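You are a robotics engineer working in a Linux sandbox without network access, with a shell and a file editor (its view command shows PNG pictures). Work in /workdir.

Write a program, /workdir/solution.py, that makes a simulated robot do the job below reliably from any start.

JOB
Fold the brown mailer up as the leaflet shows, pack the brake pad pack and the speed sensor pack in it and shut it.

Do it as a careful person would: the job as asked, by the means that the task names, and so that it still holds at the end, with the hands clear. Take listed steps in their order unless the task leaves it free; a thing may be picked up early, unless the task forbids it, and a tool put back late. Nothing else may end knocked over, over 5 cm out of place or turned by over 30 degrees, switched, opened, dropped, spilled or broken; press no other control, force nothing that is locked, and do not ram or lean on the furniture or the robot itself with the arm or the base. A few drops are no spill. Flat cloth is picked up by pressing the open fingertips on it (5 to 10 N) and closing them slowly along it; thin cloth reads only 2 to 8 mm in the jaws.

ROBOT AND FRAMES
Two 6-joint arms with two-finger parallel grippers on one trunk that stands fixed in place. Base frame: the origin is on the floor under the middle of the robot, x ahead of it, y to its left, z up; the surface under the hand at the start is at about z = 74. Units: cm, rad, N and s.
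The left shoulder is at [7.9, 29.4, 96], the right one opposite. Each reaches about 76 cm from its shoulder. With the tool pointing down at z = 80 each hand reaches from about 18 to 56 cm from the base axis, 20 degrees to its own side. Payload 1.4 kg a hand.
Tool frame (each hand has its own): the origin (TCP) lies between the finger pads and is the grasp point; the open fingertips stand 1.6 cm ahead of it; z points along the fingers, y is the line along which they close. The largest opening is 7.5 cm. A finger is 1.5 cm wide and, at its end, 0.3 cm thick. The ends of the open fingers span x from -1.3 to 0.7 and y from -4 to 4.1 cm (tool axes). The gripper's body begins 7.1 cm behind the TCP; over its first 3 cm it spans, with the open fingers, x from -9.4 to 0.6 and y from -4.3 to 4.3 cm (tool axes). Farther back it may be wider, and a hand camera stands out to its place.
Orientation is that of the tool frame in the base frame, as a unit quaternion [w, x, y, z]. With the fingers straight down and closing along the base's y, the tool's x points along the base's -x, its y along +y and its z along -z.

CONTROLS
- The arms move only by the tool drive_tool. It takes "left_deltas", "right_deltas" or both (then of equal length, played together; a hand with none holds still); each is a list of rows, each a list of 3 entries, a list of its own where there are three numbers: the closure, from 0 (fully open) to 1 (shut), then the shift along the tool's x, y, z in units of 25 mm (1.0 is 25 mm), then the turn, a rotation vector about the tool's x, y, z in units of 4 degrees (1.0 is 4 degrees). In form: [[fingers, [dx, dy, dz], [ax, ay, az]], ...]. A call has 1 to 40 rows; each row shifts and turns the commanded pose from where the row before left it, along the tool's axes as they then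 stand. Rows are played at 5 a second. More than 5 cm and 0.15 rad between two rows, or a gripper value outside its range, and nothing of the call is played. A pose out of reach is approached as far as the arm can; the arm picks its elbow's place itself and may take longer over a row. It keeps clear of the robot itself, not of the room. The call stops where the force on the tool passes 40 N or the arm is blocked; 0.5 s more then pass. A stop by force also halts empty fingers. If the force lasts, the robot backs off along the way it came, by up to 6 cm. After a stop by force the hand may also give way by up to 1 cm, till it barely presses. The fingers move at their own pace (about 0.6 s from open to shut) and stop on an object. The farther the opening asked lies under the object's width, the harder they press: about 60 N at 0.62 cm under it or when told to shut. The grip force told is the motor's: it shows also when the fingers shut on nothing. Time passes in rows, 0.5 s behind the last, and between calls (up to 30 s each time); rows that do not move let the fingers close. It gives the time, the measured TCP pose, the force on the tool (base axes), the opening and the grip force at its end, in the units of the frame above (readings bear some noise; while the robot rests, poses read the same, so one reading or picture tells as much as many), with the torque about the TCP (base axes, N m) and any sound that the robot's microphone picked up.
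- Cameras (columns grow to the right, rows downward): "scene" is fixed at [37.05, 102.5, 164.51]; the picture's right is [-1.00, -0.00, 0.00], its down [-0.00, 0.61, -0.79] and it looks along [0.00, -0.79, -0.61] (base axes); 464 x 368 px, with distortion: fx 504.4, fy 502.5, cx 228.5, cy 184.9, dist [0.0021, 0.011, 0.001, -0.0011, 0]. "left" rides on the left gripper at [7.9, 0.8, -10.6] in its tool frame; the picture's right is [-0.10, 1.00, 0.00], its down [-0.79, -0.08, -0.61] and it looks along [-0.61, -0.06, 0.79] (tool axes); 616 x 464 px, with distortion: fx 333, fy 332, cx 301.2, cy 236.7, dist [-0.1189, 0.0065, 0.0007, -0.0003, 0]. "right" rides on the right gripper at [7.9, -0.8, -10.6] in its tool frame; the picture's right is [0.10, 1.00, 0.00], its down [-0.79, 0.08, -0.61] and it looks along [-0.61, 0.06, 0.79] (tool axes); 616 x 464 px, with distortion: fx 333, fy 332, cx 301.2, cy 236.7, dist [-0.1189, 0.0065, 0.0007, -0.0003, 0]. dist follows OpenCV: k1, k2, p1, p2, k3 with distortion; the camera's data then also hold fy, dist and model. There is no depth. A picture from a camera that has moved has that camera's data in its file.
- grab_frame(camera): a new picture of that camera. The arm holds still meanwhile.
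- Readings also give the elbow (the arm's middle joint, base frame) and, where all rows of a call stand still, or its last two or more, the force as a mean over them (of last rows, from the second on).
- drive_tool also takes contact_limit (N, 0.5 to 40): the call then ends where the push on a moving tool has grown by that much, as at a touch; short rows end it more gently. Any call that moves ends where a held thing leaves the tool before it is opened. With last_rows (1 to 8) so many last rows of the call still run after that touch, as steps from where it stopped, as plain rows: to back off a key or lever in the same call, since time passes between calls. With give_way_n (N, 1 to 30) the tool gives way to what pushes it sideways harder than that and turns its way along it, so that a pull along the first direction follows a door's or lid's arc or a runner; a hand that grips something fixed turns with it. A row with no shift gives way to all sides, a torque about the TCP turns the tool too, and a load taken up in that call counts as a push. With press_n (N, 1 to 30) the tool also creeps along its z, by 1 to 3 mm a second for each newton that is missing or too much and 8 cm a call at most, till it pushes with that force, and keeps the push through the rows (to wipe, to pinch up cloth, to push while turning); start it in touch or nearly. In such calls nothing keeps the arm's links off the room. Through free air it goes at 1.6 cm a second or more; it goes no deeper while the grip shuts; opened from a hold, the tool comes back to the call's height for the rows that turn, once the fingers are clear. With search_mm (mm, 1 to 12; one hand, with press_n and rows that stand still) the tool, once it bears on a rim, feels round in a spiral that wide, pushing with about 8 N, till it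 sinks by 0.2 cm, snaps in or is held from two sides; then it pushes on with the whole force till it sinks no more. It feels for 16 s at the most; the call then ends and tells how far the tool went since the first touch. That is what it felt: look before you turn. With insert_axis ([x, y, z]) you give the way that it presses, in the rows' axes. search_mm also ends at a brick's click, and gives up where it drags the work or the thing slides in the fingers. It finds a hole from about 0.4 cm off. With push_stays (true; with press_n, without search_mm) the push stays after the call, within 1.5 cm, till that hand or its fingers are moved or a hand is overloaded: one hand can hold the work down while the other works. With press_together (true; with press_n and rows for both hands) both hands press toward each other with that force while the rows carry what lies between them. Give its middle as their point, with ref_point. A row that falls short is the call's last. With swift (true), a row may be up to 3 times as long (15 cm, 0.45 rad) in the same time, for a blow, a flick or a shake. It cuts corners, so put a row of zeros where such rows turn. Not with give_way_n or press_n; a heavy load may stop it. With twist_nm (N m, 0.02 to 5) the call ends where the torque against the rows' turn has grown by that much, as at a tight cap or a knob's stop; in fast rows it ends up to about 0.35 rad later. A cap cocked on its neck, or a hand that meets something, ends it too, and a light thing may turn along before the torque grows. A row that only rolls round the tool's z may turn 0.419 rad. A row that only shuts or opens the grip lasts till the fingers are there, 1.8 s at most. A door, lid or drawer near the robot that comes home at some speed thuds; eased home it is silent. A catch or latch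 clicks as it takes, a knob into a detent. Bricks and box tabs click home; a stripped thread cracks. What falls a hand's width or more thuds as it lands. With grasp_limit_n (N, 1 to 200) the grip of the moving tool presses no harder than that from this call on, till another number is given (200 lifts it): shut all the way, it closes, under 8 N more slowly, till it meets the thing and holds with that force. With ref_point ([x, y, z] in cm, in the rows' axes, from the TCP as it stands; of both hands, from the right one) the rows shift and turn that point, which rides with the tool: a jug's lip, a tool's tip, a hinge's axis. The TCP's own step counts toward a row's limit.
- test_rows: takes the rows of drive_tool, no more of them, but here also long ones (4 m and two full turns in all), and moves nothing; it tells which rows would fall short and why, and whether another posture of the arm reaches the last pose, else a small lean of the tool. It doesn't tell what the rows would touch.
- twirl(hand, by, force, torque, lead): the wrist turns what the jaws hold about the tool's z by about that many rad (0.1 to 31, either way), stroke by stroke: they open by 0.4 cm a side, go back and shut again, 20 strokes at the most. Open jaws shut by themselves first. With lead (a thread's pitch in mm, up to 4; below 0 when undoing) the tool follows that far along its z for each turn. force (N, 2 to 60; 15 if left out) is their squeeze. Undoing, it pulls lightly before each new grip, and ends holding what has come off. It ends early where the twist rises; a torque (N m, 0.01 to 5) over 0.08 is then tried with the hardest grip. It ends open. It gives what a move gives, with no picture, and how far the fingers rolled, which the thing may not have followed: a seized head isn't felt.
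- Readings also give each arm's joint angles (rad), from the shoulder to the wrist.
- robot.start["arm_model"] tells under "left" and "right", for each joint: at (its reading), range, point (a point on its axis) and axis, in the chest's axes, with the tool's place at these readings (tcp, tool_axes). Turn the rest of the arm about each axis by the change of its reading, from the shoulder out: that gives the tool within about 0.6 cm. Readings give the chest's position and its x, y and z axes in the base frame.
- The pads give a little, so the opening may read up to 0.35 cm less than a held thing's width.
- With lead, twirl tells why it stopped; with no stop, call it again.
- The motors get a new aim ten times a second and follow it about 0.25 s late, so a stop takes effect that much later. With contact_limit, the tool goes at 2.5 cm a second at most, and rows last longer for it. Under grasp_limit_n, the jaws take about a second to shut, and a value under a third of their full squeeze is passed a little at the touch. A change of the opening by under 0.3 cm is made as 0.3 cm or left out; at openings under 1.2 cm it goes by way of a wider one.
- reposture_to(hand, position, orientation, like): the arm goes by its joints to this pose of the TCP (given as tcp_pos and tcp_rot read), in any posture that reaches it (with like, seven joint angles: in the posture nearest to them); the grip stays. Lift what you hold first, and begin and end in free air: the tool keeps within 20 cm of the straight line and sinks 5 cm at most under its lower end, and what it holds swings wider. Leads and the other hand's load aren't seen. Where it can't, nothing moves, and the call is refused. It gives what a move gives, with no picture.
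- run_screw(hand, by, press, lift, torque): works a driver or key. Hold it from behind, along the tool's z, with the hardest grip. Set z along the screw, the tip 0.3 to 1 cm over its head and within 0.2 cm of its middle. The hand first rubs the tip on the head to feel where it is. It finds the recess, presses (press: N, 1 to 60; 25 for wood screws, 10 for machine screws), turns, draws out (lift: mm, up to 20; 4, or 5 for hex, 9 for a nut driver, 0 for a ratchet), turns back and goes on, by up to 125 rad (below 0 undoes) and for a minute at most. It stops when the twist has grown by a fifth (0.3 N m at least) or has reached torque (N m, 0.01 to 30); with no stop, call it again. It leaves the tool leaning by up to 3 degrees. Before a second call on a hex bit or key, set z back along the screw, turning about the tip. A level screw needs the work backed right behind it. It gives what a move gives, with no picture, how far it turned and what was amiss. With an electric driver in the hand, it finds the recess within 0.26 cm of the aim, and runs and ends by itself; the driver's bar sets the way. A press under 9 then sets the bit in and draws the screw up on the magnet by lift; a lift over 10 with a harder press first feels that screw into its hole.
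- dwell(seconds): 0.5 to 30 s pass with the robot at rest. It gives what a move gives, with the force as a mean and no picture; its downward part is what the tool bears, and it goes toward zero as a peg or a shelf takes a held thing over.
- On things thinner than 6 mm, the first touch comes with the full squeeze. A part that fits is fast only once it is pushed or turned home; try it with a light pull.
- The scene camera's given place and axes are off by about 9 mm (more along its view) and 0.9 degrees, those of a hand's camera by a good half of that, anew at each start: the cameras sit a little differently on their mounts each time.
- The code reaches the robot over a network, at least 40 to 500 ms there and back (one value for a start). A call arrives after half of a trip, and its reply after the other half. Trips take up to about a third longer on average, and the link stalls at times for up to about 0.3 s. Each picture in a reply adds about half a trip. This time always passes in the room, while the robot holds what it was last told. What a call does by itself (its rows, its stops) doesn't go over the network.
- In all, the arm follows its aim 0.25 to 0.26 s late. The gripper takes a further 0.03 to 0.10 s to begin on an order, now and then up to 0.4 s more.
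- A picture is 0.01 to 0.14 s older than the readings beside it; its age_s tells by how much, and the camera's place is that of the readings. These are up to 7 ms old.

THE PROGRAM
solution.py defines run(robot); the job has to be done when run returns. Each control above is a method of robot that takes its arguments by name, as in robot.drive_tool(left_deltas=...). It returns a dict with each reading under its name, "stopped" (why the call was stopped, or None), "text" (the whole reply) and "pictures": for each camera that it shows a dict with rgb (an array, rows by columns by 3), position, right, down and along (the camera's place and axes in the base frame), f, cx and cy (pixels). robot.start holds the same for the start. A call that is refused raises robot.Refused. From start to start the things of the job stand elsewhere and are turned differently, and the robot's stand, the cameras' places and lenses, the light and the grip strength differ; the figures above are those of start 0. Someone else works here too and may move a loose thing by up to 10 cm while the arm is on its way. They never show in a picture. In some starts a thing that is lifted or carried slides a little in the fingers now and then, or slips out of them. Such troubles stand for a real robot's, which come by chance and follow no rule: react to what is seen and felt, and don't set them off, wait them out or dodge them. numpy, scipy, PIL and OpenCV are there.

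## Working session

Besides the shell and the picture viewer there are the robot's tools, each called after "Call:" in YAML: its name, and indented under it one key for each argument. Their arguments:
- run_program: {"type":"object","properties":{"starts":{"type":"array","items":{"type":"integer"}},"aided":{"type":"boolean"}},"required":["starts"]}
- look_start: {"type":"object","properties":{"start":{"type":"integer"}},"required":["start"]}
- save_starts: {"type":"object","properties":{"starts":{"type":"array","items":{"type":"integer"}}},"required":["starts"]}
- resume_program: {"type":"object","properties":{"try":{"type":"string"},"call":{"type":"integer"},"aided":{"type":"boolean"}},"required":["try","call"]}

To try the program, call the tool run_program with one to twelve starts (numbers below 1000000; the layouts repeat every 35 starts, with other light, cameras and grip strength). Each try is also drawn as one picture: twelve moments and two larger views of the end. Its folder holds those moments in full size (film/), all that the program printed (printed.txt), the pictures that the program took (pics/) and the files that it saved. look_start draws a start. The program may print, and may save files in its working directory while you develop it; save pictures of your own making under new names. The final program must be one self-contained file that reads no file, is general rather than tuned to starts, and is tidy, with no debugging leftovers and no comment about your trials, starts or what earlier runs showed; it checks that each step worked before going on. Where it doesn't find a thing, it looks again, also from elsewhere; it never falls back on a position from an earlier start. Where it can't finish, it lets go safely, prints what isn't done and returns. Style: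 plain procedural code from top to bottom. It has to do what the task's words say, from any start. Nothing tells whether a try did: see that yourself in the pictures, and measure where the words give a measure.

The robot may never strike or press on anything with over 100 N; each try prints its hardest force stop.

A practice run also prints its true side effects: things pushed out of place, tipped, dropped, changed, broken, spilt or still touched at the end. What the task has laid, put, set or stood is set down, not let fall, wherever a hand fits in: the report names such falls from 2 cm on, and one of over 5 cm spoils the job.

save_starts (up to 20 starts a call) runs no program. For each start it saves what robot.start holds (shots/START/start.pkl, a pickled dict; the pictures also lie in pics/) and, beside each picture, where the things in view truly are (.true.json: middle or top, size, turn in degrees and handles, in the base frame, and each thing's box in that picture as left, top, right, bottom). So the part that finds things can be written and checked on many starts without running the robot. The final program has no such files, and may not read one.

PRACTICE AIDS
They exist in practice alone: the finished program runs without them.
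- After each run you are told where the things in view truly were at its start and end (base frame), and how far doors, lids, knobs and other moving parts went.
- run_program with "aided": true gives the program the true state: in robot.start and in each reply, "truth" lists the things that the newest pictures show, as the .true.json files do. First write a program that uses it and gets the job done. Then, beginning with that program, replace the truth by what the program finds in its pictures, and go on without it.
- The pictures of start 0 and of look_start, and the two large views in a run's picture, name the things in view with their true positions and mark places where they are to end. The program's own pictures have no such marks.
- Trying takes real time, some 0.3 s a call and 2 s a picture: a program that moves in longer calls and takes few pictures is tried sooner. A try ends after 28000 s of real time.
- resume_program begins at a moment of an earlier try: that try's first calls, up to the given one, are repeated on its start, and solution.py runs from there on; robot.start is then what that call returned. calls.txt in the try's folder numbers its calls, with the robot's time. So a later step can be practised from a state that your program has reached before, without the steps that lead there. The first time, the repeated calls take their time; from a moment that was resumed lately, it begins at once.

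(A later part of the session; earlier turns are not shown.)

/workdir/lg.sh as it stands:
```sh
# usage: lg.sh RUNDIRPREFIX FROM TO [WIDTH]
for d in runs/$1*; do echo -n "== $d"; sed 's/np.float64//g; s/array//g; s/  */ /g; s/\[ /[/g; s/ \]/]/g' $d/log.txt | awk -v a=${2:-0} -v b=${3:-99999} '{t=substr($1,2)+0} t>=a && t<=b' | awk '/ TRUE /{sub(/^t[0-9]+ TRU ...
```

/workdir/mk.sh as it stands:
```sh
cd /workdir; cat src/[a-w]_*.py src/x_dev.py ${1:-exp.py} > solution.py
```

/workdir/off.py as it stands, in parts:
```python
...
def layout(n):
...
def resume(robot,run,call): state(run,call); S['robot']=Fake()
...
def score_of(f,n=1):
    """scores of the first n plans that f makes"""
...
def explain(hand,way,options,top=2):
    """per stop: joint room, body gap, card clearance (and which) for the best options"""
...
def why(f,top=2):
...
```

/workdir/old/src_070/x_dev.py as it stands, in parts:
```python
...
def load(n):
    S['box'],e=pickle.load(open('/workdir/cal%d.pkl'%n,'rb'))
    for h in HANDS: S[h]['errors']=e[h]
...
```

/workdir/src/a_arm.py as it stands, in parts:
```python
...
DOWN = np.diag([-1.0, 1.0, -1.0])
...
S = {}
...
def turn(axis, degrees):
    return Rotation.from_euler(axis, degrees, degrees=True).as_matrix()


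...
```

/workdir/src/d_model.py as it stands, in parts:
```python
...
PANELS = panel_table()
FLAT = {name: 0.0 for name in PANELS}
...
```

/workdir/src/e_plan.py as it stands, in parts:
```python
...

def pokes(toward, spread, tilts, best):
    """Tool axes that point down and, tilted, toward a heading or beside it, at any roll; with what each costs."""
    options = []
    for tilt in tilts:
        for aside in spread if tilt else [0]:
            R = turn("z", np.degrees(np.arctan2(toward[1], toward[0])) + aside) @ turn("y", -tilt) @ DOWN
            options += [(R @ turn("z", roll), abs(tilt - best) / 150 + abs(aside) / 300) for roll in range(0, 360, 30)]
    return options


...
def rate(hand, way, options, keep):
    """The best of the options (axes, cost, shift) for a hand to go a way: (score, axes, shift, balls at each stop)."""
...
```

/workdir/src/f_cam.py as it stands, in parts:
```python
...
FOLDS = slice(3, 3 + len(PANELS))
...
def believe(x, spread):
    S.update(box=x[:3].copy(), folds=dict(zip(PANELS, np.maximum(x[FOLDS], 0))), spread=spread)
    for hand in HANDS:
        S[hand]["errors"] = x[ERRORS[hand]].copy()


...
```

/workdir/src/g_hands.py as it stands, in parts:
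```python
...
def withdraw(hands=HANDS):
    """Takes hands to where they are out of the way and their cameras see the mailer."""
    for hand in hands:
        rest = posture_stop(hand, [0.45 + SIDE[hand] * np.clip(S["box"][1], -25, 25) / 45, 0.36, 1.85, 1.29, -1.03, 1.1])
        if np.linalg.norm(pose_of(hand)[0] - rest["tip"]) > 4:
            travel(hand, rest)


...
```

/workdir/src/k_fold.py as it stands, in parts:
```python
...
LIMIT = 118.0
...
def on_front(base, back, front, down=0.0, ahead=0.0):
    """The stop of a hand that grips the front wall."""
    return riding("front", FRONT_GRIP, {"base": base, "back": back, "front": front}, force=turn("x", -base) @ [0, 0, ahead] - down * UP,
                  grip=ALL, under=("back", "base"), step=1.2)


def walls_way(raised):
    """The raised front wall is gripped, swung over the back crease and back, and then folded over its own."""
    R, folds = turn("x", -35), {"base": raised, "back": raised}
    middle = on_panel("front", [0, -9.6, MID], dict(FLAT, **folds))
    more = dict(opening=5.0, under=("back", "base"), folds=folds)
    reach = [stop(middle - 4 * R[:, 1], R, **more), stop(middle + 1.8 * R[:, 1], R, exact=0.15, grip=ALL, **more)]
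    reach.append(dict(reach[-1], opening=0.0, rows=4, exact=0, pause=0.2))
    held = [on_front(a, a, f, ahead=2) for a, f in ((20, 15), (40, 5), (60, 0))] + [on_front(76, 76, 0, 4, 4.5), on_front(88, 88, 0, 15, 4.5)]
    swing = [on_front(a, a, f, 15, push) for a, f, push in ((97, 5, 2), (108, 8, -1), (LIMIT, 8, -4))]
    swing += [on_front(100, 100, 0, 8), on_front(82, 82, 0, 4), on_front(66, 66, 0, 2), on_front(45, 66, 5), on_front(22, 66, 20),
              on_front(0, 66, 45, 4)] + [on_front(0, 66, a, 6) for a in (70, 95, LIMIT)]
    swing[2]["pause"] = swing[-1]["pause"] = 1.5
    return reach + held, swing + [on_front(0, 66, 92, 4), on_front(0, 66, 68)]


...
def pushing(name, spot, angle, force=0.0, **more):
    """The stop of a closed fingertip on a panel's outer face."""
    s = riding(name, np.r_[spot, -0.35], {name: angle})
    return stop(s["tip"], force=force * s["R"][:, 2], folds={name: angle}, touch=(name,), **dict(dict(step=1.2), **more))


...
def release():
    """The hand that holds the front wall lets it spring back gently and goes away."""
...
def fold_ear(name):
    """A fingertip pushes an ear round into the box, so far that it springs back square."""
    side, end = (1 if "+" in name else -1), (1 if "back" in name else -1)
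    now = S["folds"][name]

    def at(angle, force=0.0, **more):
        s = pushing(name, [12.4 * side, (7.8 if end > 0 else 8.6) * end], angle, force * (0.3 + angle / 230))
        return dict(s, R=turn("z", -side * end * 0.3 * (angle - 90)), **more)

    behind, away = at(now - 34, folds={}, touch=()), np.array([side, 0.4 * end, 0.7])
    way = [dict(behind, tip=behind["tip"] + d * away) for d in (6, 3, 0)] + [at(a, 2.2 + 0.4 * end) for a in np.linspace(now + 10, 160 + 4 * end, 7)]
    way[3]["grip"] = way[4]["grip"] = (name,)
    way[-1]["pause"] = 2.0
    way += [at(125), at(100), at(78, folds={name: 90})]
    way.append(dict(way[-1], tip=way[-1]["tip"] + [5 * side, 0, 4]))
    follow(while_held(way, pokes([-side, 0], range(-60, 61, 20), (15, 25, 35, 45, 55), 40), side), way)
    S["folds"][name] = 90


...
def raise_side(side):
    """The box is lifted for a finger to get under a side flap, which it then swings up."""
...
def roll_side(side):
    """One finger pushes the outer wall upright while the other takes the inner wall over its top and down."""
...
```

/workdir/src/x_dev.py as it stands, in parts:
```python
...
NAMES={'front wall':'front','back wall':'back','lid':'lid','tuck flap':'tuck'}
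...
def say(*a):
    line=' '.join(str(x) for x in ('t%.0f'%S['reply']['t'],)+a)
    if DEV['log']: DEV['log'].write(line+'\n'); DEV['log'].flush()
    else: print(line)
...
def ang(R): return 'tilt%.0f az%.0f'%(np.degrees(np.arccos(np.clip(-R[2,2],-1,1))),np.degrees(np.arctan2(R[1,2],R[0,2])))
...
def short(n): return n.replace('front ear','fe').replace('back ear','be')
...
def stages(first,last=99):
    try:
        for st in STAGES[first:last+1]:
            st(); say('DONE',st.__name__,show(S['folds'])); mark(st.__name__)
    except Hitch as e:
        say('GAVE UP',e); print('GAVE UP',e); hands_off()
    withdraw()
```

```bash
cd /workdir; sh lg.sh 073 266
```

```text
== runs/073_start0
t266 [-0. -7.5 3.4] l tip [0.2 -7. 4.4] F [-1.5 -0.6 -4.2] op 0.22 => [40.5 2. 151.9] front=15
t267 [-0. -6.7 5.2] l tip [0.1 -6.2 6.3] F [-6.4 -3.9 -3.2] op 0.19 => [40.5 2. 151.9] base=27 front=6 back=26
t268 [0. -4.5 8.9] l tip [0.1 -4.2 9.1] F [-8.1 -4.1 -5.] op 0.22 => [40.5 2. 152.] base=42 front=2 back=42
t270 [0. -1.1 11.8] l tip [0.2 -1. 11.6] F [1.4 -1.2 -7.2] op 0.19 => [40.4 2. 152.] base=60 back=60
t272 [-0. 2.4 13.2] l tip [0.3 3.1 12.9] F [0.6 -3.2 -4.6] op 0.22 => [40.4 2.1 152.2] base=79 front=-3 back=79
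t274 [-0. 5.2 13.6] l tip [0.5 6.5 12.9] F [7.3 -5.1 10.8] op 0.22 => [40.4 2.1 152.2] base=95 front=-8 back=95
t285 [0. 7.5 13.5] l tip [0.4 9.9 12.2] F [4.9 -2.9 10.5] op 0.22 => [40.4 1.9 151.9] base=110 front=-11 back=110
t286 [-0. 10.1 12.8] l tip [0.4 12.4 10.3] F [6.8 -4.5 6.4] op 0.22 => [41. 3.1 151.1] base=130 front=-16 back=130
t289 [-0. 12.2 11.9] l tip [0.5 11.9 9.1] F [7.8 -7.9 4.7] op 0.22 => [41.1 4.2 152.3] base=136 front=-10 back=136
t291 [-0. 8. 13.4] l tip [1.1 6.3 11.8] F [-6. 4.7 4.1] op 0.22 => [41.7 7. 153.4] base=119 front=-15 back=119 outer-=-3
t293 [0. 3.8 13.5] l tip [0.6 2.4 13.1] F [-6.7 2.3 2.5] op 0.22 => [41.7 5. 152.7] base=93 front=-8 back=93
t294 [0. 0.2 12.4] l tip [0.3 -1.2 12.5] F [0.3 -1.6 8.1] op 0.19 => [41.6 4. 152.5] base=73 front=-5 back=72
t296 [-0. -3.7 9.8] l tip [0.3 -4.2 10.2] F [0.1 -0.5 5.3] op 0.19 => [41. 2.9 152.2] base=50 back=64
t298 [0. -6.4 5.8] l tip [0.1 -6.3 6.7] F [6.9 3.3 5.4] op 0.19 => [40.7 2.3 151.9] base=28 front=12
t300 [-0. -7.2 1.7] l tip [0.1 -7. 1.7] F [2. 0.1 5.7] op 0.22 => [40.5 1.8 151.9] base=2 front=43
t301 [-0. -6.4 2.2] l tip [0.4 -5.9 1.8] F [-6.4 -0.7 -0.9] op 0.22 => [39.9 1.6 150.7] front=69
t303 [-0. -5.5 2.3] l tip [0.5 -4.6 2.] F [8.2 -0.4 5.3] op 0.22 => [39.6 1.3 150.6] front=94
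t306 [-0. -4.6 2.] l tip [0.3 -3.7 1.7] F [6.2 -3.6 8.5] op 0.19 => [39.7 1. 150.3] front=116
t308 [-0. -5.6 2.3] l tip [0.4 -5.8 1.9] F [-10.3 1.4 -1.5] op 0.19 => [40.3 2. 151.3] front=92
t310 [-0. -6.5 2.1] l tip [0.1 -7. 2.] F [7.8 1.3 3.3] op 0.19 => [40.7 2. 152.2] front=67
t319 obs189 lr 0.92 [40.9 2.4 152.6] err[0.2 0.5 0.3] back=65/65 front=63/62  M189
t319 plan left 1.00 [0. 0. 0.] tilt90 az90 
t326 obs192 lr 0.94 [40.9 2.1 152.6] err[0.2 0.2 0.4] 
t347 obs208 lr 0.87 [41.8 1.1 235.1] err[0.1 0.4 0.4]  M208
t347 plan left 1.00 [0. 0. 0.] tilt90 az90 
t358 obs212 lr 0.89 [41.7 1.1 235.1] err[0. 0.3 0.4] 
t378 obs226 lr 0.89 [41.8 -0.3 270.1] err[0.1 0.2 0.3]  M226
t378 plan left 0.96 [0. 0. 0.] tilt25 az70 | [12. 3.5 0.] tilt40 az150
t390 obs229 lr 0.85 [41.8 -0.3 270.2] err[0.1 0.3 0.2] 
t400 obs233 l 0.82 [42. -0.1 270.] err[0.2 0.3 -0.1] 
t423 obs241 lr 0.84 [41.9 -0.2 270.4] err[0.1 0.3 0.4] fe+=0/-8 fe-=0/-8  M241
t423 plan left 1.00 [0. 0. 0.] tilt35 az70 | [17. 3.5 0.] tilt15 az-120
t435 obs244 lr 0.84 [41.8 -0.2 270.3] err[-0. 0.2 0.2] fe+=0/-8 
t448 obs248 l 0.63 [41.9 -0.2 269.8] err[0.1 0.3 -0.3] fe+=0/-8 fe-=0/-8 
t473 obs256 lr 0.84 [42. -0.3 270.3] err[0.2 0.2 0.2] fe+=0/-10 fe-=0/-10  M256
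t473 DONE fold_front_and_back front=85 back=65 M256
t473 plan right 0.17 [0. 0. 0.] tilt55 az140 | [-6. 0. 0.] tilt90 az70
t482 obs259 lr 0.84 [41.8 -0.2 270.3] err[0. 0.3 0.2] fe-=0/-10 fe+=0/-10 
t499 obs268 r 0.81 [41.7 -0. 270.3] err[0.3 0.5 0.1] fe-=0/-10 
t516 obs272 r 0.82 [41.3 -0.4 269.9] err[-0. 0.2 0.2] fe-=0/-10 fe+=0/-10 be+=88/88  M272
t516 plan right 1.00 [0. 0. 0.] tilt35 az160 | [-6. 0. 0.] tilt90 az70
t521 obs274 r 0.69 [41.4 -0.3 270.3] err[0.1 0.3 0.7] fe-=0/-10 fe+=0/-10 
t536 obs278 r 0.90 [41.4 -0.4 270.2] err[0.1 0.2 0.5] fe-=0/-10 fe+=92/92  M278
t548 obs283 lr 0.89 [41.5 -0.4 270.6] err[0.1 0.2 0.4] fe-=0/-10 be-=1/1  M283
t548 obs285 lr 0.89 [41.5 -0.4 270.6] err[0.1 0.2 0.4] fe-=0/-10 be-=1/1  M285
t548 obs287 lr 0.88 [41.5 -0.4 270.6] err[0.2 0.2 0.4] fe-=0/-10 be-=1/1  M287
t548 obs289 lr 0.88 [41.5 -0.4 270.6] err[0.2 0.2 0.4] fe-=0/-10 be-=1/1  M289
t548 GAVE UP could not fold the back ear
```

```bash
cd /workdir; cat > t.py <<'EOF'
exec(open('off.py').read())
import sys
for f in sorted(glob.glob('runs/073*/obs_*.pkl'))[3:]:
    d=pickle.load(open(f,'rb')); print(f[-8:-4],' '.join('%s=%.0f'%(short(NAMES[n]),t['now']) for n,t in d['T'].items() if n in NAMES and abs(t['now'])>2))
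EOF
python3 t.py; grep -h "TRUE" runs/05[0-9]*/printed.txt runs/04[0-9]*/printed.txt | grep "back=" | grep -v "base=" | cut -c1-130 | awk 'NR%6==0' | head -30
```

```text
0189 back=65 front=62
0192 front=62 back=65
0208 
0212 front=62 back=65
0226 
0229 back=65 front=62
0233 front=62 back=65
0241 fe+=-8 fe-=-8
0244 fe+=-8 back=65 front=76
0248 front=76 fe+=-8 back=65 fe-=-8
0256 fe+=-10 fe-=-10
0259 fe-=-10 front=86 back=65 fe+=-10
0268 fe-=-10 front=90 back=64
0272 fe-=-10 front=90 back=53 fe+=-10 be+=88
0274 fe-=-10 front=90 fe+=-10 back=53 be+=88
0278 fe-=-10 front=90 back=53 fe+=92 be+=88
0283 fe-=-10 fe+=92 be+=88
0285 fe-=-10 fe+=92 be+=88
0287 fe-=-10 fe+=92 be+=88
0289 fe-=-10 fe+=92 be+=88
t522   TRUE lead [ 36.56   0.21 260.39] e0.19 front?=89 back=77 fe+=94 be+=87 outer+=81 top+=9 inner+=4 fe-=98 be-=97 outer-=46
t537   TRUE  [ 36.4    1.05 257.52] e0.11 front?=88 back=86 fe+=113 be+?=88 outer+=91 top+=86 inner+=10 fe-=98 be-=101 outer-=46
t532   TRUE  [ 36.08   0.7  259.01] e0.09 front=88 back=86 fe+=94 be+?=88 outer+=90 top+=60 inner+=14 fe-=98 be-=98 outer-=46
t554   TRUE  [ 35.22   0.84 260.84] e0.47 front=92 back=85 fe+=90 be+=90 outer+=90 top+=70 inner+=111 fe-=103 be-=96 outer-=39
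t516   TRUE  [ 41.58  -0.02 272.05] e0.09 front=86 back=71 fe+=94 be+=85 outer+=45 top+=8 inner+=4 fe-=98 be-=93 outer-=46
t582   TRUE  [ 40.45   0.28 264.54] e0.20 back=88
t908   TRUE shut [ 28.95  -4.88 281.  ] e0.07 front=90 back=90 lid=15 tuck=66 fe+=90 be+?=90 wing+=84 outer+=90 top+=83 inner+=96 
t234   TRUE  [ 44.54   3.67 157.05] e0.06 front=87 back=67 fe+=-12 fe-?=-12
t323   TRUE  [ 44.54   3.67 157.05] e0.06 front=87 back=67 fe+=-12 fe-?=-12
t214   TRUE  [ 43.16   1.92 151.51] e0.07 front=88 back=100 fe+=-12 fe-?=-12
t235   TRUE  [ 43.57   2.39 153.23] e0.09 front=88 back=67 fe+=-12 fe-?=-12
t214   TRUE  [ 42.63   1.41 149.11] e0.09 front=88 back=121 fe+=-12 fe-?=-12
t235   TRUE  [ 42.66   1.44 149.27] e0.10 front=88 back=85 fe+=-12 be+=-5 fe-?=-12 be-=-5
t270   TRUE  [ 40.52   0.08 233.47] e0.06 front=88 back=79 fe+=-12 be+=-5 fe-=-12 be-=-5
t321   TRUE  [ 39.1    0.08 268.55] e0.12 front=89 back=77 fe+=-12 be+=10 fe-=-12 be-=-5
t333   TRUE  [ 39.11   0.08 268.5 ] e0.12 front=89 back=77 fe+=-12 be+=10 fe-=-12 be-=-5
t455   TRUE  [ 37.5    1.28 266.67] e0.07 front=88 back=62 fe+=98 be+=12 outer+=7 top+=110 inner+=12 fe-=98 be-=91
t464   TRUE  [ 37.27   1.22 265.45] e0.26 front=87 back=64 lid?=3 fe+=98 be+=12 outer+=-2 top+=52 fe-=98 be-=91
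t473   TRUE rolled [ 37.26   1.24 265.35] e0.36 front=87 back=64 lid?=3 fe+=88 be+=11 outer+=-2 top+=52 fe-=98 be-=91
t320   TRUE  [ 38.87   0.05 267.62] e0.10 front=89 back=76 fe+=-12 be+=127 fe-=-12 be-?=-5
t340   TRUE  [ 38.9    0.07 267.79] e0.11 front=89 back=71 fe+=-4 be+=85 fe-=-12 be-=-5
t351   TRUE  [ 38.89   0.07 267.71] e0.12 front=89 back=71 fe+=126 be+=85 fe-=-12 be-=-5
t461   TRUE  [ 41.15   0.48 281.9 ] e0.07 front?=89 back=92 fe+=94 be+=89 outer+=80 top+=-13 inner+=-8 fe-=98 be-=85
t481   TRUE  [ 41.53   3.11 282.86] e0.09 front=88 back=92 fe+=94 be+=89 outer+=56 top+=17 inner+=12 fe-=98 be-=89
```

```bash
cd /workdir; grep -n "def overbend" -A26 old/src_070/*.py | cut -d- -f3- | cut -c1-200; cat > t.py <<'EOF'
exec(open('off.py').read())
layout(0); S['packs']={}
withdraw()
for back in (53,65,78,85):
  for name in ('back ear+',):
    row=[]
    for x in (38,40,42,44,46):
        S['box']=np.array([x,0,-90.]); S['folds'].update(front=85,back=back)
        p=score_of(lambda:fold_ear(name)); row.append('%.2f %s'%(p[0]['score'],ang(p[0]['axes'])) if p else '-')
    print(back,name,' | '.join(row))
S['box']=np.array([42,0,-90.]); S['folds'].update(front=85,back=60)
why(lambda:fold_ear('back ear+'),3)
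EOF
python3 t.py
```

```text
old/src_070/h_more.py:16:def overbend(name, side):
    """A fingertip presses the front or the back wall far over, so that it springs back upright."""
    end, now = (1 if name == "back" else -1), S["folds"][name]
    spot = [5.0 * side, 10.5 * end + 0.3]
    first, out = pushing(name, spot, now)["tip"], np.array([0, end, 0.0])
    lead = {name: max(now, 70)}
    way = [stop(first + 12 * out + 6 * UP, folds=lead), stop(first + 5 * out + UP, folds=lead), stop(first + 1.2 * out, folds=lead, touch=(name,))]
    way += [pushing(name, spot, a, f, step=0.8) for a, f in ((78, 3), (95, 5), (110, 6), (125, 6), (138, 7))]
    way.append(pushing(name, spot, 150, 13, pause=12))
    way += [pushing(name, spot, a) for a in (135, 115, 98, 84)]
    way.append(stop(way[-1]["tip"] + 5 * out + 2 * UP, folds={name: 85}))
    spots = [(side * x, -end * y, 0, abs(x - 12) / 30) for x in (8, 12, 14, 17) for y in (0, 3.5)]
    under = [dict(s, under=["base"] + [panel + mark for panel in ("outer", "top", "inner") for mark in "+-"]) for s in way]
    way = [dict(s, sway=0.0) for s in way]
    plan = choose(way, pokes(-out, range(-60, 61, 20), (25, 35, 45, 55), 40), holding_way(under), holds(spots))
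    press(plan["other"], 22)
    follow(plan, way)
    S["folds"][name] = 87
    let_go(plan["other"]["hand"])
    withdraw()


def over_front(front, height, **more):
    return riding("front", [0, FRONT_GRIP[1] - height, MID], {"front": front}, grip=("front",), **more)


def carry_way(goal):
53 back ear+ - | - | - | - | -
65 back ear+ 0.19 tilt55 az140 | 0.19 tilt55 az140 | 0.19 tilt55 az140 | 0.19 tilt55 az140 | -
78 back ear+ 0.74 tilt55 az140 | 0.74 tilt55 az140 | 0.74 tilt55 az140 | 0.74 tilt55 az140 | -
85 back ear+ 0.19 tilt45 az160 | - | - | - | -
 right 0.33 tilt55 az140 | 2:0.3 back ear+/fing
 right 0.05 tilt45 az140 | 2:0.0 back ear+/fing
 right -0.17 tilt45 az140 | 2:0.2 back ear+/fing; 9:joint-0.2 q[-0.6  0.  -2.1]
 other:
 right 3.18 tilt90 az100 | 0:3.2 front ear-/fing; 1:3.2 front ear-/fing; 2:3.2 front ear-/fing; 3:3.2 front ear-/fing; 4:3.2 front ear-/fing; 5:3.2 front ear-/fing; 6:3.2 front ear-/fing; 7:3.2 front ear-/fing; 8:3.2 front ear-/fing; 9:3.2 front ear-/fing; 10:3.2 front ear-/fing; 11:3.2 front ear-/fing; 12:3.2 front ear-/fing; 13:3.2 front ear-/fing; 15:3.3 touched/table; 16:3.3 touched/table
 left 3.25 tilt90 az90 | 0:3.3 front ear-/body; 1:3.3 front ear-/body; 2:3.3 front ear-/body; 3:3.3 front ear-/body; 4:3.3 front ear-/body; 5:3.3 front ear-/body; 6:3.3 front ear-/body; 7:3.3 front ear-/body; 8:3.3 front ear-/body; 9:3.3 front ear-/body; 10:3.3 front ear-/body; 11:3.3 front ear-/body; 12:3.3 front ear-/body; 13:3.3 front ear-/body; 15:3.2 front ear-/body; 16:3.2 front ear-/body
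```

```bash
cd /workdir; sed -i 's/R=turn("z", -side \* end \* 0.3 \* (angle - 90))/R=turn("z", -side * end * S.get("k",0.3) * (angle - 90))/' src/k_fold.py; cat > t.py <<'EOF'
exec(open('off.py').read())
layout(0); S['packs']={}
withdraw()
for k in (0.45,0.6):
 S['k']=k
 for name,backs in (('back ear+',(48,56,65,78,85)),('front ear+',(55,))):
  for back in backs:
    row=[]
    for x,y in ((38,0),(42,0),(45,0),(42,7),(42,-7)):
        S['box']=np.array([x,y,-90.]); S['folds'].update(front=85,back=back)
        p=score_of(lambda:fold_ear(name)); row.append('%.2f %s'%(p[0]['score'],ang(p[0]['axes'])) if p else '-')
    print(k,back,name,' | '.join(row))
for back in (48,56,70):
  for nm,f,fo in (('raise',lambda:raise_side(1),{}),('roll',lambda:roll_side(1),{'outer+':45,'outer-':45})):
    row=[]
    for x,y in ((38,0),(42,0),(45,0),(42,7),(42,-7)):
        S['box']=np.array([x,y,-90.]); S['folds'].update(FLAT,front=85,back=back,**{e+m:90 for e in('front ear','back ear') for m in '+-'},**fo)
        p=score_of(f); row.append('%.2f %s'%(p[0]['score'],ang(p[0]['axes'])) if p else '-')
    print(back,nm,' | '.join(row))
EOF
python3 t.py
```

```text
0.45 48 back ear+ - | - | - | - | -
0.45 56 back ear+ - | - | - | - | -
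0.45 65 back ear+ - | - | - | - | -
0.45 78 back ear+ - | - | - | - | -
0.45 85 back ear+ - | - | - | - | -
0.45 55 front ear+ 0.64 tilt25 az160 | 0.99 tilt35 az180 | 0.99 tilt35 az180 | 0.99 tilt35 az180 | 0.94 tilt35 az180
0.6 48 back ear+ - | - | - | - | -
0.6 56 back ear+ - | - | - | - | -
0.6 65 back ear+ - | - | - | - | -
0.6 78 back ear+ - | - | - | - | -
0.6 85 back ear+ - | - | - | - | -
0.6 55 front ear+ 0.54 tilt25 az180 | 0.71 tilt35 az160 | 0.97 tilt45 az160 | 0.71 tilt35 az160 | 0.71 tilt35 az160
48 raise 1.00 tilt0 az0 | 1.00 tilt0 az0 | 1.00 tilt0 az0 | 1.00 tilt0 az0 | 1.00 tilt0 az0
48 roll 0.65 tilt30 az90 | 0.68 tilt30 az90 | 0.67 tilt30 az90 | 0.68 tilt30 az90 | 0.68 tilt30 az90
56 raise 1.00 tilt0 az0 | 1.00 tilt0 az0 | 1.00 tilt0 az0 | 1.00 tilt0 az0 | 1.00 tilt0 az0
56 roll 0.65 tilt30 az90 | 0.68 tilt30 az90 | 0.68 tilt30 az90 | 0.68 tilt30 az90 | 0.68 tilt30 az90
70 raise 1.00 tilt10 az90 | 1.00 tilt10 az90 | 1.00 tilt10 az90 | 1.00 tilt10 az90 | 1.00 tilt10 az90
70 roll 0.65 tilt30 az90 | 0.68 tilt30 az90 | 0.68 tilt30 az90 | 0.68 tilt30 az90 | 0.68 tilt30 az90
```

```bash
cd /workdir; cat > t.py <<'EOF'
exec(open('off.py').read())
import sys,itertools
layout(0); S['packs']={}
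def way_of(name,k,behind_by,spot,k0):
    side, end = (1 if "+" in name else -1), (1 if "back" in name else -1)
    now = 0
    def at(angle, force=0.0, **more):
        s = pushing(name, [spot[0] * side, spot[1] * end], angle, force * (0.3 + angle / 230))
        return dict(s, R=turn("z", -side * end * k * (angle - 90)), **more)
    behind, away = at(now - behind_by, folds={}, touch=()), np.array([side, 0.4 * end, 0.7])
    way = [dict(behind, tip=behind["tip"] + d * away) for d in (6, 3, 0)] + [at(a, 2.2 + 0.4 * end) for a in np.linspace(now + 10, 160 + 4 * end, 7)]
    way[3]["grip"] = way[4]["grip"] = (name,)
    way += [at(125), at(100), at(78, folds={name: 90})]
    way.append(dict(way[-1], tip=way[-1]["tip"] + [5 * side, 0, 4]))
    return way
def pokes2(toward, spread, tilts, best):
    options = []
    for tilt in tilts:
        for aside in spread if tilt else [0]:
            R = turn("z", np.degrees(np.arctan2(toward[1], toward[0])) + aside) @ turn("y", -tilt) @ DOWN
            options += [(R @ turn("z", roll), abs(tilt - best) / 150 + abs(aside) / 300) for roll in range(0, 360, 15)]
    return options
opts=pokes2([-1,0],range(-60,21,10),(35,45,55,65),45)
for k,b,spot in itertools.product((0.15,0.3),(34,45),((12.4,7.8),(12.8,8.6))):
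    row=[]
    for back in (50,58,66,80):
        S['box']=np.array([42,0,-90.]); S['folds'].update(front=88,back=back)
        r=rate('right',way_of('back ear+',k,b,spot,0),opts,3)
        row.append('%.2f %s'%(r[0]['score'],ang(r[0]['axes'])) if r else '-')
    print(k,b,spot,' | '.join(row))
S['folds'].update(back=55)
explain('right',way_of('back ear+',.3,45,(12.8,8.6),0),opts,5)
EOF
python3 t.py
```

```text
0.15 34 (12.4, 7.8) 0.07 tilt65 az160 | 0.27 tilt45 az160 | 0.69 tilt45 az160 | 0.95 tilt55 az150
0.15 34 (12.8, 8.6) 0.67 tilt45 az160 | 1.00 tilt45 az160 | 1.00 tilt45 az160 | 0.90 tilt45 az140
0.15 45 (12.4, 7.8) 0.45 tilt55 az160 | 0.60 tilt45 az160 | 1.00 tilt55 az150 | 0.95 tilt55 az150
0.15 45 (12.8, 8.6) 0.74 tilt45 az150 | 1.00 tilt55 az150 | 1.00 tilt45 az150 | 1.00 tilt45 az140
0.3 34 (12.4, 7.8) 0.07 tilt65 az140 | 0.41 tilt65 az140 | 0.67 tilt45 az140 | 0.60 tilt45 az140
0.3 34 (12.8, 8.6) 0.80 tilt45 az140 | 1.00 tilt45 az140 | 1.00 tilt55 az140 | 0.90 tilt45 az140
0.3 45 (12.4, 7.8) 0.48 tilt55 az140 | 0.68 tilt55 az140 | 0.73 tilt55 az140 | 0.66 tilt55 az140
0.3 45 (12.8, 8.6) 0.71 tilt55 az130 | 1.00 tilt55 az130 | 0.78 tilt55 az130 | 0.67 tilt45 az140
 right 0.81 tilt55 az130 | 2:0.8 back ear+/fing
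 right 0.75 tilt55 az130 | 8:0.8 front ear+/body; 9:0.8 front/body; 10:1.0 front ear+/body
 right 0.66 tilt45 az130 | 2:0.7 wing+/body
 right 0.47 tilt65 az130 | 2:0.5 touched/table; 8:0.5 front ear+/body; 9:0.7 front/cam; 10:0.7 front ear+/body
 right 0.45 tilt45 az130 | 9:joint0.5 q[-0.5 -0.1 -2. ]
```

```bash
cd /workdir; python3 - <<'EOF'
s=open('src/k_fold.py').read()
s=s.replace('S.get("k",0.3)','0.25')
s=s.replace('[12.4 * side, (7.8 if end > 0 else 8.6) * end]','[12.6 * side, 8.5 * end]')
s=s.replace('at(now - 34, folds={}, touch=())','at(now - 38, folds={}, touch=())')
s=s.replace('pokes([-side, 0], range(-60, 61, 20), (15, 25, 35, 45, 55), 40), side), way)','pokes([-side, 0], range(-50, 51, 10), (25, 35, 45, 55), 40, 15), side), way)')
s=s.replace('[on_front(76, 76, 0, 4, 4.5), on_front(88, 88, 0, 15, 4.5)]','[on_front(76, 76, 0, 4, 3.8), on_front(88, 88, 0, 13, 2.5)]')
s=s.replace('swing = [on_front(a, a, f, 15, push) for a, f, push in ((97, 5, 2), (108, 8, -1), (LIMIT, 8, -4))]','swing = [on_front(a, a, 0, down, push) for a, down, push in ((97, 12, 0), (108, 10, -2), (LIMIT, 8, -3))]')
s=s.replace('on_front(100, 100, 0, 8), on_front(82, 82, 0, 4)','on_front(100, 100, 0, 7), on_front(82, 82, 0, 4)')
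open('src/k_fold.py','w').write(s)
s=open('src/e_plan.py').read()
s=s.replace('def pokes(toward, spread, tilts, best):','def pokes(toward, spread, tilts, best, step=30):').replace('for roll in range(0, 360, 30)]','for roll in range(0, 360, step)]')
open('src/e_plan.py','w').write(s)
s=open('src/f_cam.py').read()
s=s.replace('folds=dict(zip(PANELS, np.maximum(x[FOLDS], 0)))','folds={name: max(angle, -25 * ("ear" in name)) for name, angle in zip(PANELS, x[FOLDS])}')
open('src/f_cam.py','w').write(s)
EOF
cat > exp.py <<'EOF'
def run(robot):
    resume(robot,73,283)
    stages(2)
EOF
sh mk.sh
```

```text
(no output)
```

Call:
resume_program:
  try: "073_start0"
  call: 283
  aided: true

```text
start 0: the program crashed; ended at 707 s after 66 calls; force stops 0; side effects: none; picture: runs/074_start0/film.png
truly, at the start (base frame, cm): brown mailer middle [40.3, 8.5, 74.1], turned 168.0 degrees; brake pad pack middle [36.1, 30.3, 74.8], turned 172.0 degrees; brown mailer inside top [40.3, 8.1, 74.3], turned 168.0 degrees; speed sensor pack middle [41.0, -34.0, 74.8], turned -33.0 degrees; brown mailer lid middle [36.9, -8.1, 74.1], turned to -0.0 degrees (shut 90.0, open 0.0); brown mailer right lid wing middle [26.8, -6.1, 74.1], turned to 0.0 degrees (shut 90.0, open 0.0); brown mailer tuck flap middle [35.3, -16.0, 74.1], turned to -0.0 degrees (shut 90.0, open 0.0); brown mailer back wall middle [38.6, 0.1, 74.1], turned to -0.0 degrees (shut 90.0, open 0.0); brown mailer right front ear middle [30.8, 19.0, 74.1], turned to -0.0 degrees (shut 90.0, open 0.0); brown mailer right back ear middle [27.4, 2.5, 74.1], turned to 0.0 degrees (shut 90.0, open 0.0); brown mailer front wall middle [42.1, 16.8, 74.1], turned to 0.0 degrees (shut 90.0, open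 0.0); brown mailer left lid wing middle [47.0, -10.3, 74.1], turned to 0.0 degrees (shut 90.0, open 0.0); brown mailer right outer wall middle [28.3, 10.9, 74.1], turned to -0.0 degrees (shut 90.0, open 0.0); brown mailer right wall top middle [25.2, 11.6, 74.1], turned to -0.0 degrees (shut 90.0, open 0.0); brown mailer right inner wall middle [22.1, 12.2, 74.1], turned to 0.0 degrees (shut 90.0, open 0.0); brown mailer left back ear middle [49.9, -2.1, 74.1], turned to 0.0 degrees (shut 90.0, open 0.0)
truly, at the end (base frame, cm): brown mailer middle [40.9, -0.8, 74.1], turned -89.0 degrees; brake pad pack middle [40.2, 41.7, 74.8], turned -161.0 degrees; brown mailer inside top [41.3, -0.8, 74.3], turned -89.0 degrees; speed sensor pack middle [39.8, -42.1, 74.8], turned -21.0 degrees; brown mailer left inner wall middle [40.7, 15.6, 80.2], turned to 1.2 degrees (shut 90.0, open 0.0); brown mailer right inner wall middle [41.1, -17.0, 80.5], turned to 2.5 degrees (shut 90.0, open 0.0); brown mailer left wall top middle [40.7, 13.3, 78.0], turned to 3.5 degrees (shut 90.0, open 0.0); brown mailer right wall top middle [41.1, -14.9, 78.1], turned to 5.9 degrees (shut 90.0, open 0.0); brown mailer left lid wing middle [52.4, 9.6, 83.8], turned to 1.0 degrees (shut 90.0, open 0.0); brown mailer right lid wing middle [52.7, -11.0, 83.8], turned to 0.3 degrees (shut 90.0, open 0.0); brown mailer left outer wall middle [40.7, 10.8, 76.0], turned to 38.9 degrees (shut 90.0, open 0.0); brown mailer right outer wall middle [41.1, -12.4, 76.0], turned to 40.0 degrees (shut 90.0, open 0.0); brown mailer left front ear middle [37.4, 8.0, 77.1], turned to 92.3 degrees (shut 90.0, open 0.0); brown mailer left back ear middle [45.8, 8.2, 77.8], turned to 91.4 degrees (shut 90.0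, open 0.0); brown mailer right front ear middle [37.7, -9.8, 77.1], turned to 92.1 degrees (shut 90.0, open 0.0); brown mailer right back ear middle [46.0, -9.9, 77.8], turned to 87.5 degrees (shut 90.0, open 0.0)
truly, parts that move: brown mailer lid turns from 90 (shut) to 0 (open) degrees: -0 at the start, -0.2 to 0.6 on the way, -0.2 at the end; brown mailer right lid wing turns from 90 (shut) to 0 (open) degrees: 0 at the start, 0 to 0.4 on the way, 0.3 at the end; brown mailer tuck flap turns from 90 (shut) to 0 (open) degrees: -0 at the start, -0 to 0.3 on the way, 0.3 at the end; brown mailer back wall turns from 90 (shut) to 0 (open) degrees: -0 at the start, -0 to 135.5 on the way, 58 at the end; brown mailer right front ear turns from 90 (shut) to 0 (open) degrees: -0 at the start, -25.3 to 167.4 on the way, 92.1 at the end; brown mailer right back ear turns from 90 (shut) to 0 (open) degrees: 0 at the start, -0.5 to 159.6 on the way, 87.5 at the end; brown mailer front wall turns from 90 (shut) to 0 (open) degrees: 0 at the start, -16.2 to 147.7 on the way, 86.1 at the end; brown mailer left lid wing turns from 90 (shut) to 0 (open) degrees: 0 at the start, 0 to 1.3 on the way, 1 at the end
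Traceback (most recent call last):
  File "solution.py", line 2032, in run
    stages(2)
    ~~~~~~^^^
  File "solution.py", line 2026, in stages
    st(); say('DONE',st.__name__,show(S['folds'])); mark(st.__name__)
    ~~^^
  File "solution.py", line 1881, in fold_sides
    achieve("lock a side wall", lambda: locked(side), lambda: roll_side(side), {name + MARK[side]: range(0, 106, 7) for name in ("outer", "top", "inner")})
    ~~~~~~~^^^^^^^^^^^^^^^^^^^^^^^^^^^^^^^^^^^^^^^^^^^^^^^^^^^^^^^^^^^^^^^^^^^^^^^^^^^^^^^^^^^^^^^^^^^^^^^^^^^^^^^^^^^^^^^^^^^^^^^^^^^^^^^^^^^^^^^^^^^^^^^^
  File "solution.py", line 1067, in achieve
    step()
    ~~~~^^
  File "solution.py", line 1881, in <lambda>
    achieve("lock a side wall", lambda: locked(side), lambda: roll_side(side), {name + MARK[side]: range(0, 106, 7) for name in ("outer", "top", "inner")})
                                                              ~~~~~~~~~^^^^^^
  File "solution.py", line 1690, in roll_side
    lead = [flap_stop(side, x, z, 58, w, angles, push=(-f, 0), step=1) for x, z, w, angles, f in (
            ~~~~~~~~~^^^^^^^^^^^^^^^^^^^^^^^^^^^^^^^^^^^^^^^^^^^^^^^^^
  File "solution.py", line 1648, in flap_stop
    names += [ear] * (angles[0] > 80)
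             ~~~~~~^~~~~~~~~~~~~~~~~~
TypeError: can't multiply sequence by non-int of type 'numpy.bool'
```

```bash
cd /workdir; sh lg.sh 074
```

```text
== runs/074_start0
t550 plan left 0.72 [0. 0. 0.] tilt55 az30 | [6. 0. 0.] tilt90 az110
t559 obs287 lr 0.86 [41.4 -0.3 270.5] err[0. 0.3 0.4] fe-=-1/-10 
t574 obs296 l 0.85 [41.3 -0.7 270.6] err[0.1 0. 0.4] 
t589 obs300 l 0.83 [41. -0.5 270.7] err[-0.1 0.2 0.2] fe-=-1/-10 be-=94/92  M300
t589 plan left 1.00 [0. 0. 0.] tilt45 az0 | [6. 0. 0.] tilt90 az110
t594 obs302 l 0.72 [41.1 -0.6 271.] err[0. 0.1 0.5] fe-=-1/-10 
t608 obs306 l 0.83 [41.1 -0.6 270.8] err[-0.1 0.2 0.4] fe-=93/93  M306
t608 DONE fold_ears front=90 back=53 fe+=92 be+=88 fe-=93 be-=93 M306
t608 plan left 1.00 [0. 0. 0.] tilt0 az0 | [6. 0. 0.] tilt90 az110
t613 obs308 l 0.86 [41.2 -0.7 270.6] err[0.1 0.1 0.1] 
t635 obs318 l 0.83 [41. -2.4 268.7] err[0.1 0.1 0.4] outer-=41/40  M318
t648 plan right 1.00 [0. 0. 0.] tilt0 az0 | [-6. 0. 0.] tilt90 az70
t657 obs324 lr 0.91 [41.1 -2.3 268.] err[0.1 0.2 0.4] top-=0/4 
t670 obs333 r 0.92 [41.3 -2.1 268.4] err[0.3 0.4 0.2] top-=0/4 
t694 obs346 r 0.85 [40.9 -0.6 270.6] err[0.1 0.2 0.1] outer+=43/41  M346
```

```bash
cd /workdir; python3 - <<'EOF'
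s=open('src/k_fold.py').read()
s=s.replace('''        names += [ear] * (angles[0] > 80)
''','''        if angles[0] > 80:
            names.append(ear)
''')
open('src/k_fold.py','w').write(s)
EOF
cat > exp.py <<'EOF'
def run(robot):
    resume(robot,74,346)
    stages(3)
EOF
sh mk.sh
```

```text
(no output)
```

Call:
resume_program:
  try: "074_start0"
  call: 346
  aided: true

```text
start 0: the program ran to its end; ended at 956 s after 158 calls; force stops 0; side effects: none; picture: runs/075_start0/film.png
truly, at the start (base frame, cm): brown mailer middle [40.3, 8.5, 74.1], turned 168.0 degrees; brake pad pack middle [36.1, 30.3, 74.8], turned 172.0 degrees; brown mailer inside top [40.3, 8.1, 74.3], turned 168.0 degrees; speed sensor pack middle [41.0, -34.0, 74.8], turned -33.0 degrees; brown mailer lid middle [36.9, -8.1, 74.1], turned to -0.0 degrees (shut 90.0, open 0.0); brown mailer right lid wing middle [26.8, -6.1, 74.1], turned to 0.0 degrees (shut 90.0, open 0.0); brown mailer tuck flap middle [35.3, -16.0, 74.1], turned to -0.0 degrees (shut 90.0, open 0.0); brown mailer back wall middle [38.6, 0.1, 74.1], turned to -0.0 degrees (shut 90.0, open 0.0); brown mailer right front ear middle [30.8, 19.0, 74.1], turned to -0.0 degrees (shut 90.0, open 0.0); brown mailer right back ear middle [27.4, 2.5, 74.1], turned to 0.0 degrees (shut 90.0, open 0.0); brown mailer front wall middle [42.1, 16.8, 74.1], turned to 0.0 degrees (shut 90.0, open 0.0); brown mailer left lid wing middle [47.0, -10.3, 74.1], turned to 0.0 degrees (shut 90.0, open 0.0); brown mailer right outer wall middle [28.3, 10.9, 74.1], turned to -0.0 degrees (shut 90.0, open 0.0); brown mailer right wall top middle [25.2, 11.6, 74.1], turned to -0.0 degrees (shut 90.0, open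 0.0); brown mailer right inner wall middle [22.1, 12.2, 74.1], turned to 0.0 degrees (shut 90.0, open 0.0); brown mailer left back ear middle [49.9, -2.1, 74.1], turned to 0.0 degrees (shut 90.0, open 0.0)
truly, at the end (base frame, cm): brown mailer middle [41.7, -0.4, 74.1], turned -90.0 degrees; brake pad pack middle [40.2, 41.7, 74.8], turned -161.0 degrees; brown mailer inside top [42.1, -0.4, 74.3], turned -90.0 degrees; speed sensor pack middle [39.8, -42.1, 74.8], turned -21.0 degrees; brown mailer left inner wall middle [41.7, 16.1, 80.1], turned to 1.0 degrees (shut 90.0, open 0.0); brown mailer right lid wing middle [49.7, -10.3, 85.4], turned to 37.2 degrees (shut 90.0, open 0.0); brown mailer right wall top middle [41.8, -13.3, 79.0], turned to 52.5 degrees (shut 90.0, open 0.0); brown mailer right inner wall middle [41.8, -10.4, 80.1], turned to 60.8 degrees (shut 90.0, open 0.0); brown mailer left wall top middle [41.7, 13.8, 78.0], turned to 3.4 degrees (shut 90.0, open 0.0); brown mailer left lid wing middle [50.8, 9.9, 85.0], turned to 0.9 degrees (shut 90.0, open 0.0); brown mailer right outer wall middle [41.8, -11.6, 76.4], turned to 51.3 degrees (shut 90.0, open 0.0); brown mailer right front ear middle [38.4, -9.4, 77.1], turned to 89.3 degrees (shut 90.0, open 0.0); brown mailer left outer wall middle [41.7, 11.2, 76.0], turned to 38.2 degrees (shut 90.0, open 0.0); brown mailer right back ear middle [45.9, -9.6, 77.5], turned to 85.6 degrees (shut 90.0, open 0.0); brown mailer left front ear middle [38.4, 8.5, 77.1], turned to 92.0 degrees (shut 90.0, open 0.0); brown mailer left back ear middle [45.8, 8.7, 77.5], turned to 87.5 degrees (shut 90.0, open 0.0)
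truly, parts that move: brown mailer lid turns from 90 (shut) to 0 (open) degrees: -0 at the start, -0.7 to 0.5 on the way, -0.6 at the end; brown mailer right lid wing turns from 90 (shut) to 0 (open) degrees: 0 at the start, 0 to 58.1 on the way, 37.2 at the end; brown mailer tuck flap turns from 90 (shut) to 0 (open) degrees: -0 at the start, -0 to 0.2 on the way, 0.2 at the end; brown mailer back wall turns from 90 (shut) to 0 (open) degrees: -0 at the start, -0 to 86.9 on the way, 72.4 at the end; brown mailer right front ear turns from 90 (shut) to 0 (open) degrees: -0 at the start, -0 to 92.4 on the way, 89.3 at the end; brown mailer right back ear turns from 90 (shut) to 0 (open) degrees: 0 at the start, 0 to 90.7 on the way, 85.6 at the end; brown mailer front wall turns from 90 (shut) to 0 (open) degrees: 0 at the start, 0 to 90.1 on the way, 86.1 at the end; brown mailer left lid wing turns from 90 (shut) to 0 (open) degrees: 0 at the start, 0 to 1.2 on the way, 0.9 at the end
lock a side wall: the right hand was held up
lock a side wall: the left hand was held up
lock a side wall: the hands find no room for this
lock a side wall: the hands find no room for this
lock a side wall: the hands find no room for this
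lock a side wall: the hands find no room for this
GAVE UP could not lock a side wall
```

```bash
cd /workdir; sh lg.sh 075
```

```text
== runs/075_start0
t707 plan right 0.67 [0. 0. 0.] tilt30 az90 | [0. 0. 0.] tilt90 az-35
t713 obs353 lr 0.88 [40.9 -0.5 270.7] err[0.1 0.3 0.1] 
t726 obs362 r 0.78 [41.3 -0.5 271.3] err[0.3 0.4 0.2] top+=1/6 
t731 obs364 r 0.74 [40. 0.3 263.9] err[0.2 0.4 -0.1] be-=94/99 top+=5/8 inner+=0/4 outer+=86/86 
t752 STOP stopped in row 4 (right hand): the held thing left the tool; the commanded pose is now the meas []
t753 STOP stopped in row 3 (left hand): the arm was blocked; the commanded pose is now the measured one []
t776 obs394 lr 0.75 [39.7 1.5 261.1] err[0.1 0. 0.1] wing+=0/18 inner+=60/26 top+=5/57 outer+=71/52  M394
t776 plan right 0.67 [0. 0. 0.] tilt30 az90 | [0. 0. 0.] tilt90 az-40
t784 obs397 lr 0.64 [39.8 1.8 260.9] err[0.2 0.4 -0.1] fe+=93/89 
t798 obs406 r 0.63 [39.9 1.7 260.8] err[0.3 0.3 -0.1] top+=5/57 outer+=67/52 inner+=62/26 
t802 obs408 r 0.54 LOST [39.9 1.7 260.8] err[0.5 0. 1.5] inner+=5/26 top+=10/57 outer+=82/52 fe+=93/89 wing+=1/18 
t804 STOP stopped in row 2 (left hand): the arm was blocked; the commanded pose is now the measured one []
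t823 obs419 lr 0.76 [39.5 1.9 260.1] err[0.3 0.2 0.4] wing+=1/17 inner+=32/26 top+=30/57 outer+=71/52  M419
t823 plan right 0.57 [0. 0. 0.] tilt30 az90 | [0. 0. 0.] tilt90 az-40
t831 obs422 lr 0.62 [39.5 2. 259.8] err[0.3 0.3 0.] fe+=93/89 
t846 obs431 r 0.67 [39.6 2.1 259.9] err[0.2 0.3 0.1] top+=30/57 outer+=70/52 inner+=34/26 
t850 obs433 r 0.52 LOST [39.6 2.1 259.9] err[0.5 -0. 1.9] inner+=5/26 top+=10/56 outer+=82/53 fe+=93/89 wing+=2/17 
t872 STOP stopped in row 4 (right hand): the held thing left the tool; the commanded pose is now the meas []
t880 STOP stopped in row 6 (right hand): the held thing left the tool; the commanded pose is now the meas []
t917 obs479 lr 0.86 [40. 2.7 264.3] err[0.2 0.2 0.1] wing+=2/37 top+=106/69 outer+=91/90 inner+=75/109 be+=83/90  M479
t917 plan left 1.00 [0. 0. 0.] tilt90 az90 
t928 obs483 lr 0.76 [39.9 2.8 264.5] err[0. 0.3 0.3] fe+=96/90 top+=104/69 inner+=77/109 be+=82/90 wing+=2/37 
t950 obs496 lr 0.67 [42. -0.1 270.4] err[0.3 0.3 0.3] inner-=4/1 wing+=2/37 top+=95/52 inner+=85/61 outer+=73/51 fe+=96/89  M496
t950 obs498 lr 0.81 [42. -0.2 270.4] err[0.3 0.2 0.2] inner-=4/1 wing+=2/37 top+=75/52 inner+=85/61 top-=4/3 fe+=96/89 outer-=36/38  M498
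t950 obs500 lr 0.82 [42. -0.1 270.4] err[0.3 0.2 0.2] inner-=4/1 wing+=2/37 top+=66/52 inner+=89/61 top-=3/3 fe+=96/89 outer-=36/38 be+=89/86  M500
t950 obs502 lr 0.82 [42. -0.2 270.4] err[0.3 0.2 0.2] inner-=3/1 wing+=3/37 top+=62/52 inner+=92/61 top-=4/3 fe+=96/89 outer-=36/38  M502
t950 obs504 lr 0.82 [42. -0.2 270.3] err[0.3 0.2 0.2] inner-=3/1 wing+=3/37 top+=60/52 inner+=95/61 top-=4/3 fe+=96/89 outer-=36/38  M504
t950 GAVE UP could not lock a side wall
```

View /workdir/runs/075_start0/film.png

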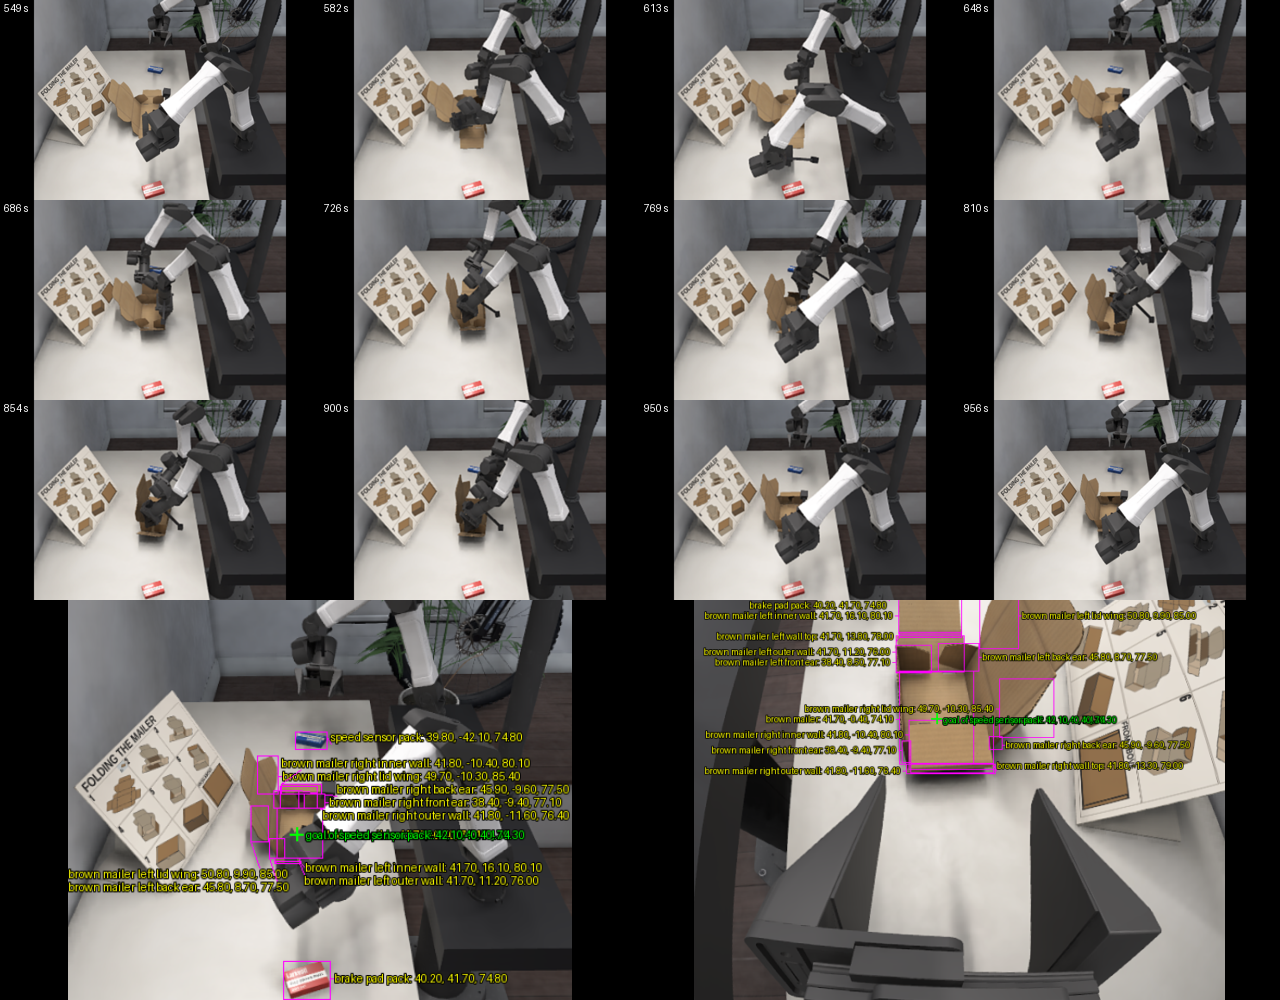

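```bash
cd /workdir; grep -n "def roll_side" -A50 old/src_070/h_more.py | cut -d- -f2- | cut -c1-220 | sed -n 14,50p
```

```text
    options = straddles([1, 0, 0], range(-40, 41, 10))
    first = S["folds"]["inner" + ("-" if side > 0 else "+")] < 60
    if first:
        reach = [on_ear(-side, back, 5, opening=3.5), on_ear(-side, back, opening=3.5, exact=0.15), on_ear(-side, back, rows=4, pause=0.2)]
        plan = choose(way, options, [on_ear(-side, 88, down=14)] * len(way) + reach,
                      shifted(grips([0, -1], [side * p for p in range(25, 61, 5)], side * 45), [(0, 0, 0, 0)]))
        follow(plan["other"], reach + [on_ear(-side, back, down=6), on_ear(-side, 76, down=14)])
    else:
        reach = [on_wall(-side, 6, opening=4), on_wall(-side, opening=4, exact=0.15), on_wall(-side, rows=4, pause=0.2)]
        plan = choose(way, options, [on_wall(-side, down=14)] * len(way) + reach, options)
        follow(plan["other"], reach + [on_wall(-side, down=14)])
    hand, holder = plan["hand"], plan["other"]["hand"]
    follow(plan, lead)
    observe('lead')
    if first:
        move(holder, in_room(plan["other"], [on_ear(-side, 87, down=14)]))
    for s in in_room(plan, roll + pinch):
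        move(hand, [s]); peek(cams=(hand,))
    S["clicks"] = 0
    for s in in_room(plan, seat):
        if not S["clicks"]:
            move(hand, [s]); peek(cams=(hand,))
    let_go(hand, 7, opening=3.5)
    let_go(holder, 7, opening=3.5)
    withdraw()
```

```bash
cd /workdir; cat > exp.py <<'EOF'
def run(robot):
    resume(robot,74,346)
    release(); S.update(verbose=3,cam=('scene','right'))
    try: roll_side(1)
    except Hitch as e: say(e)
EOF
sh mk.sh
```

```text
(no output)
```

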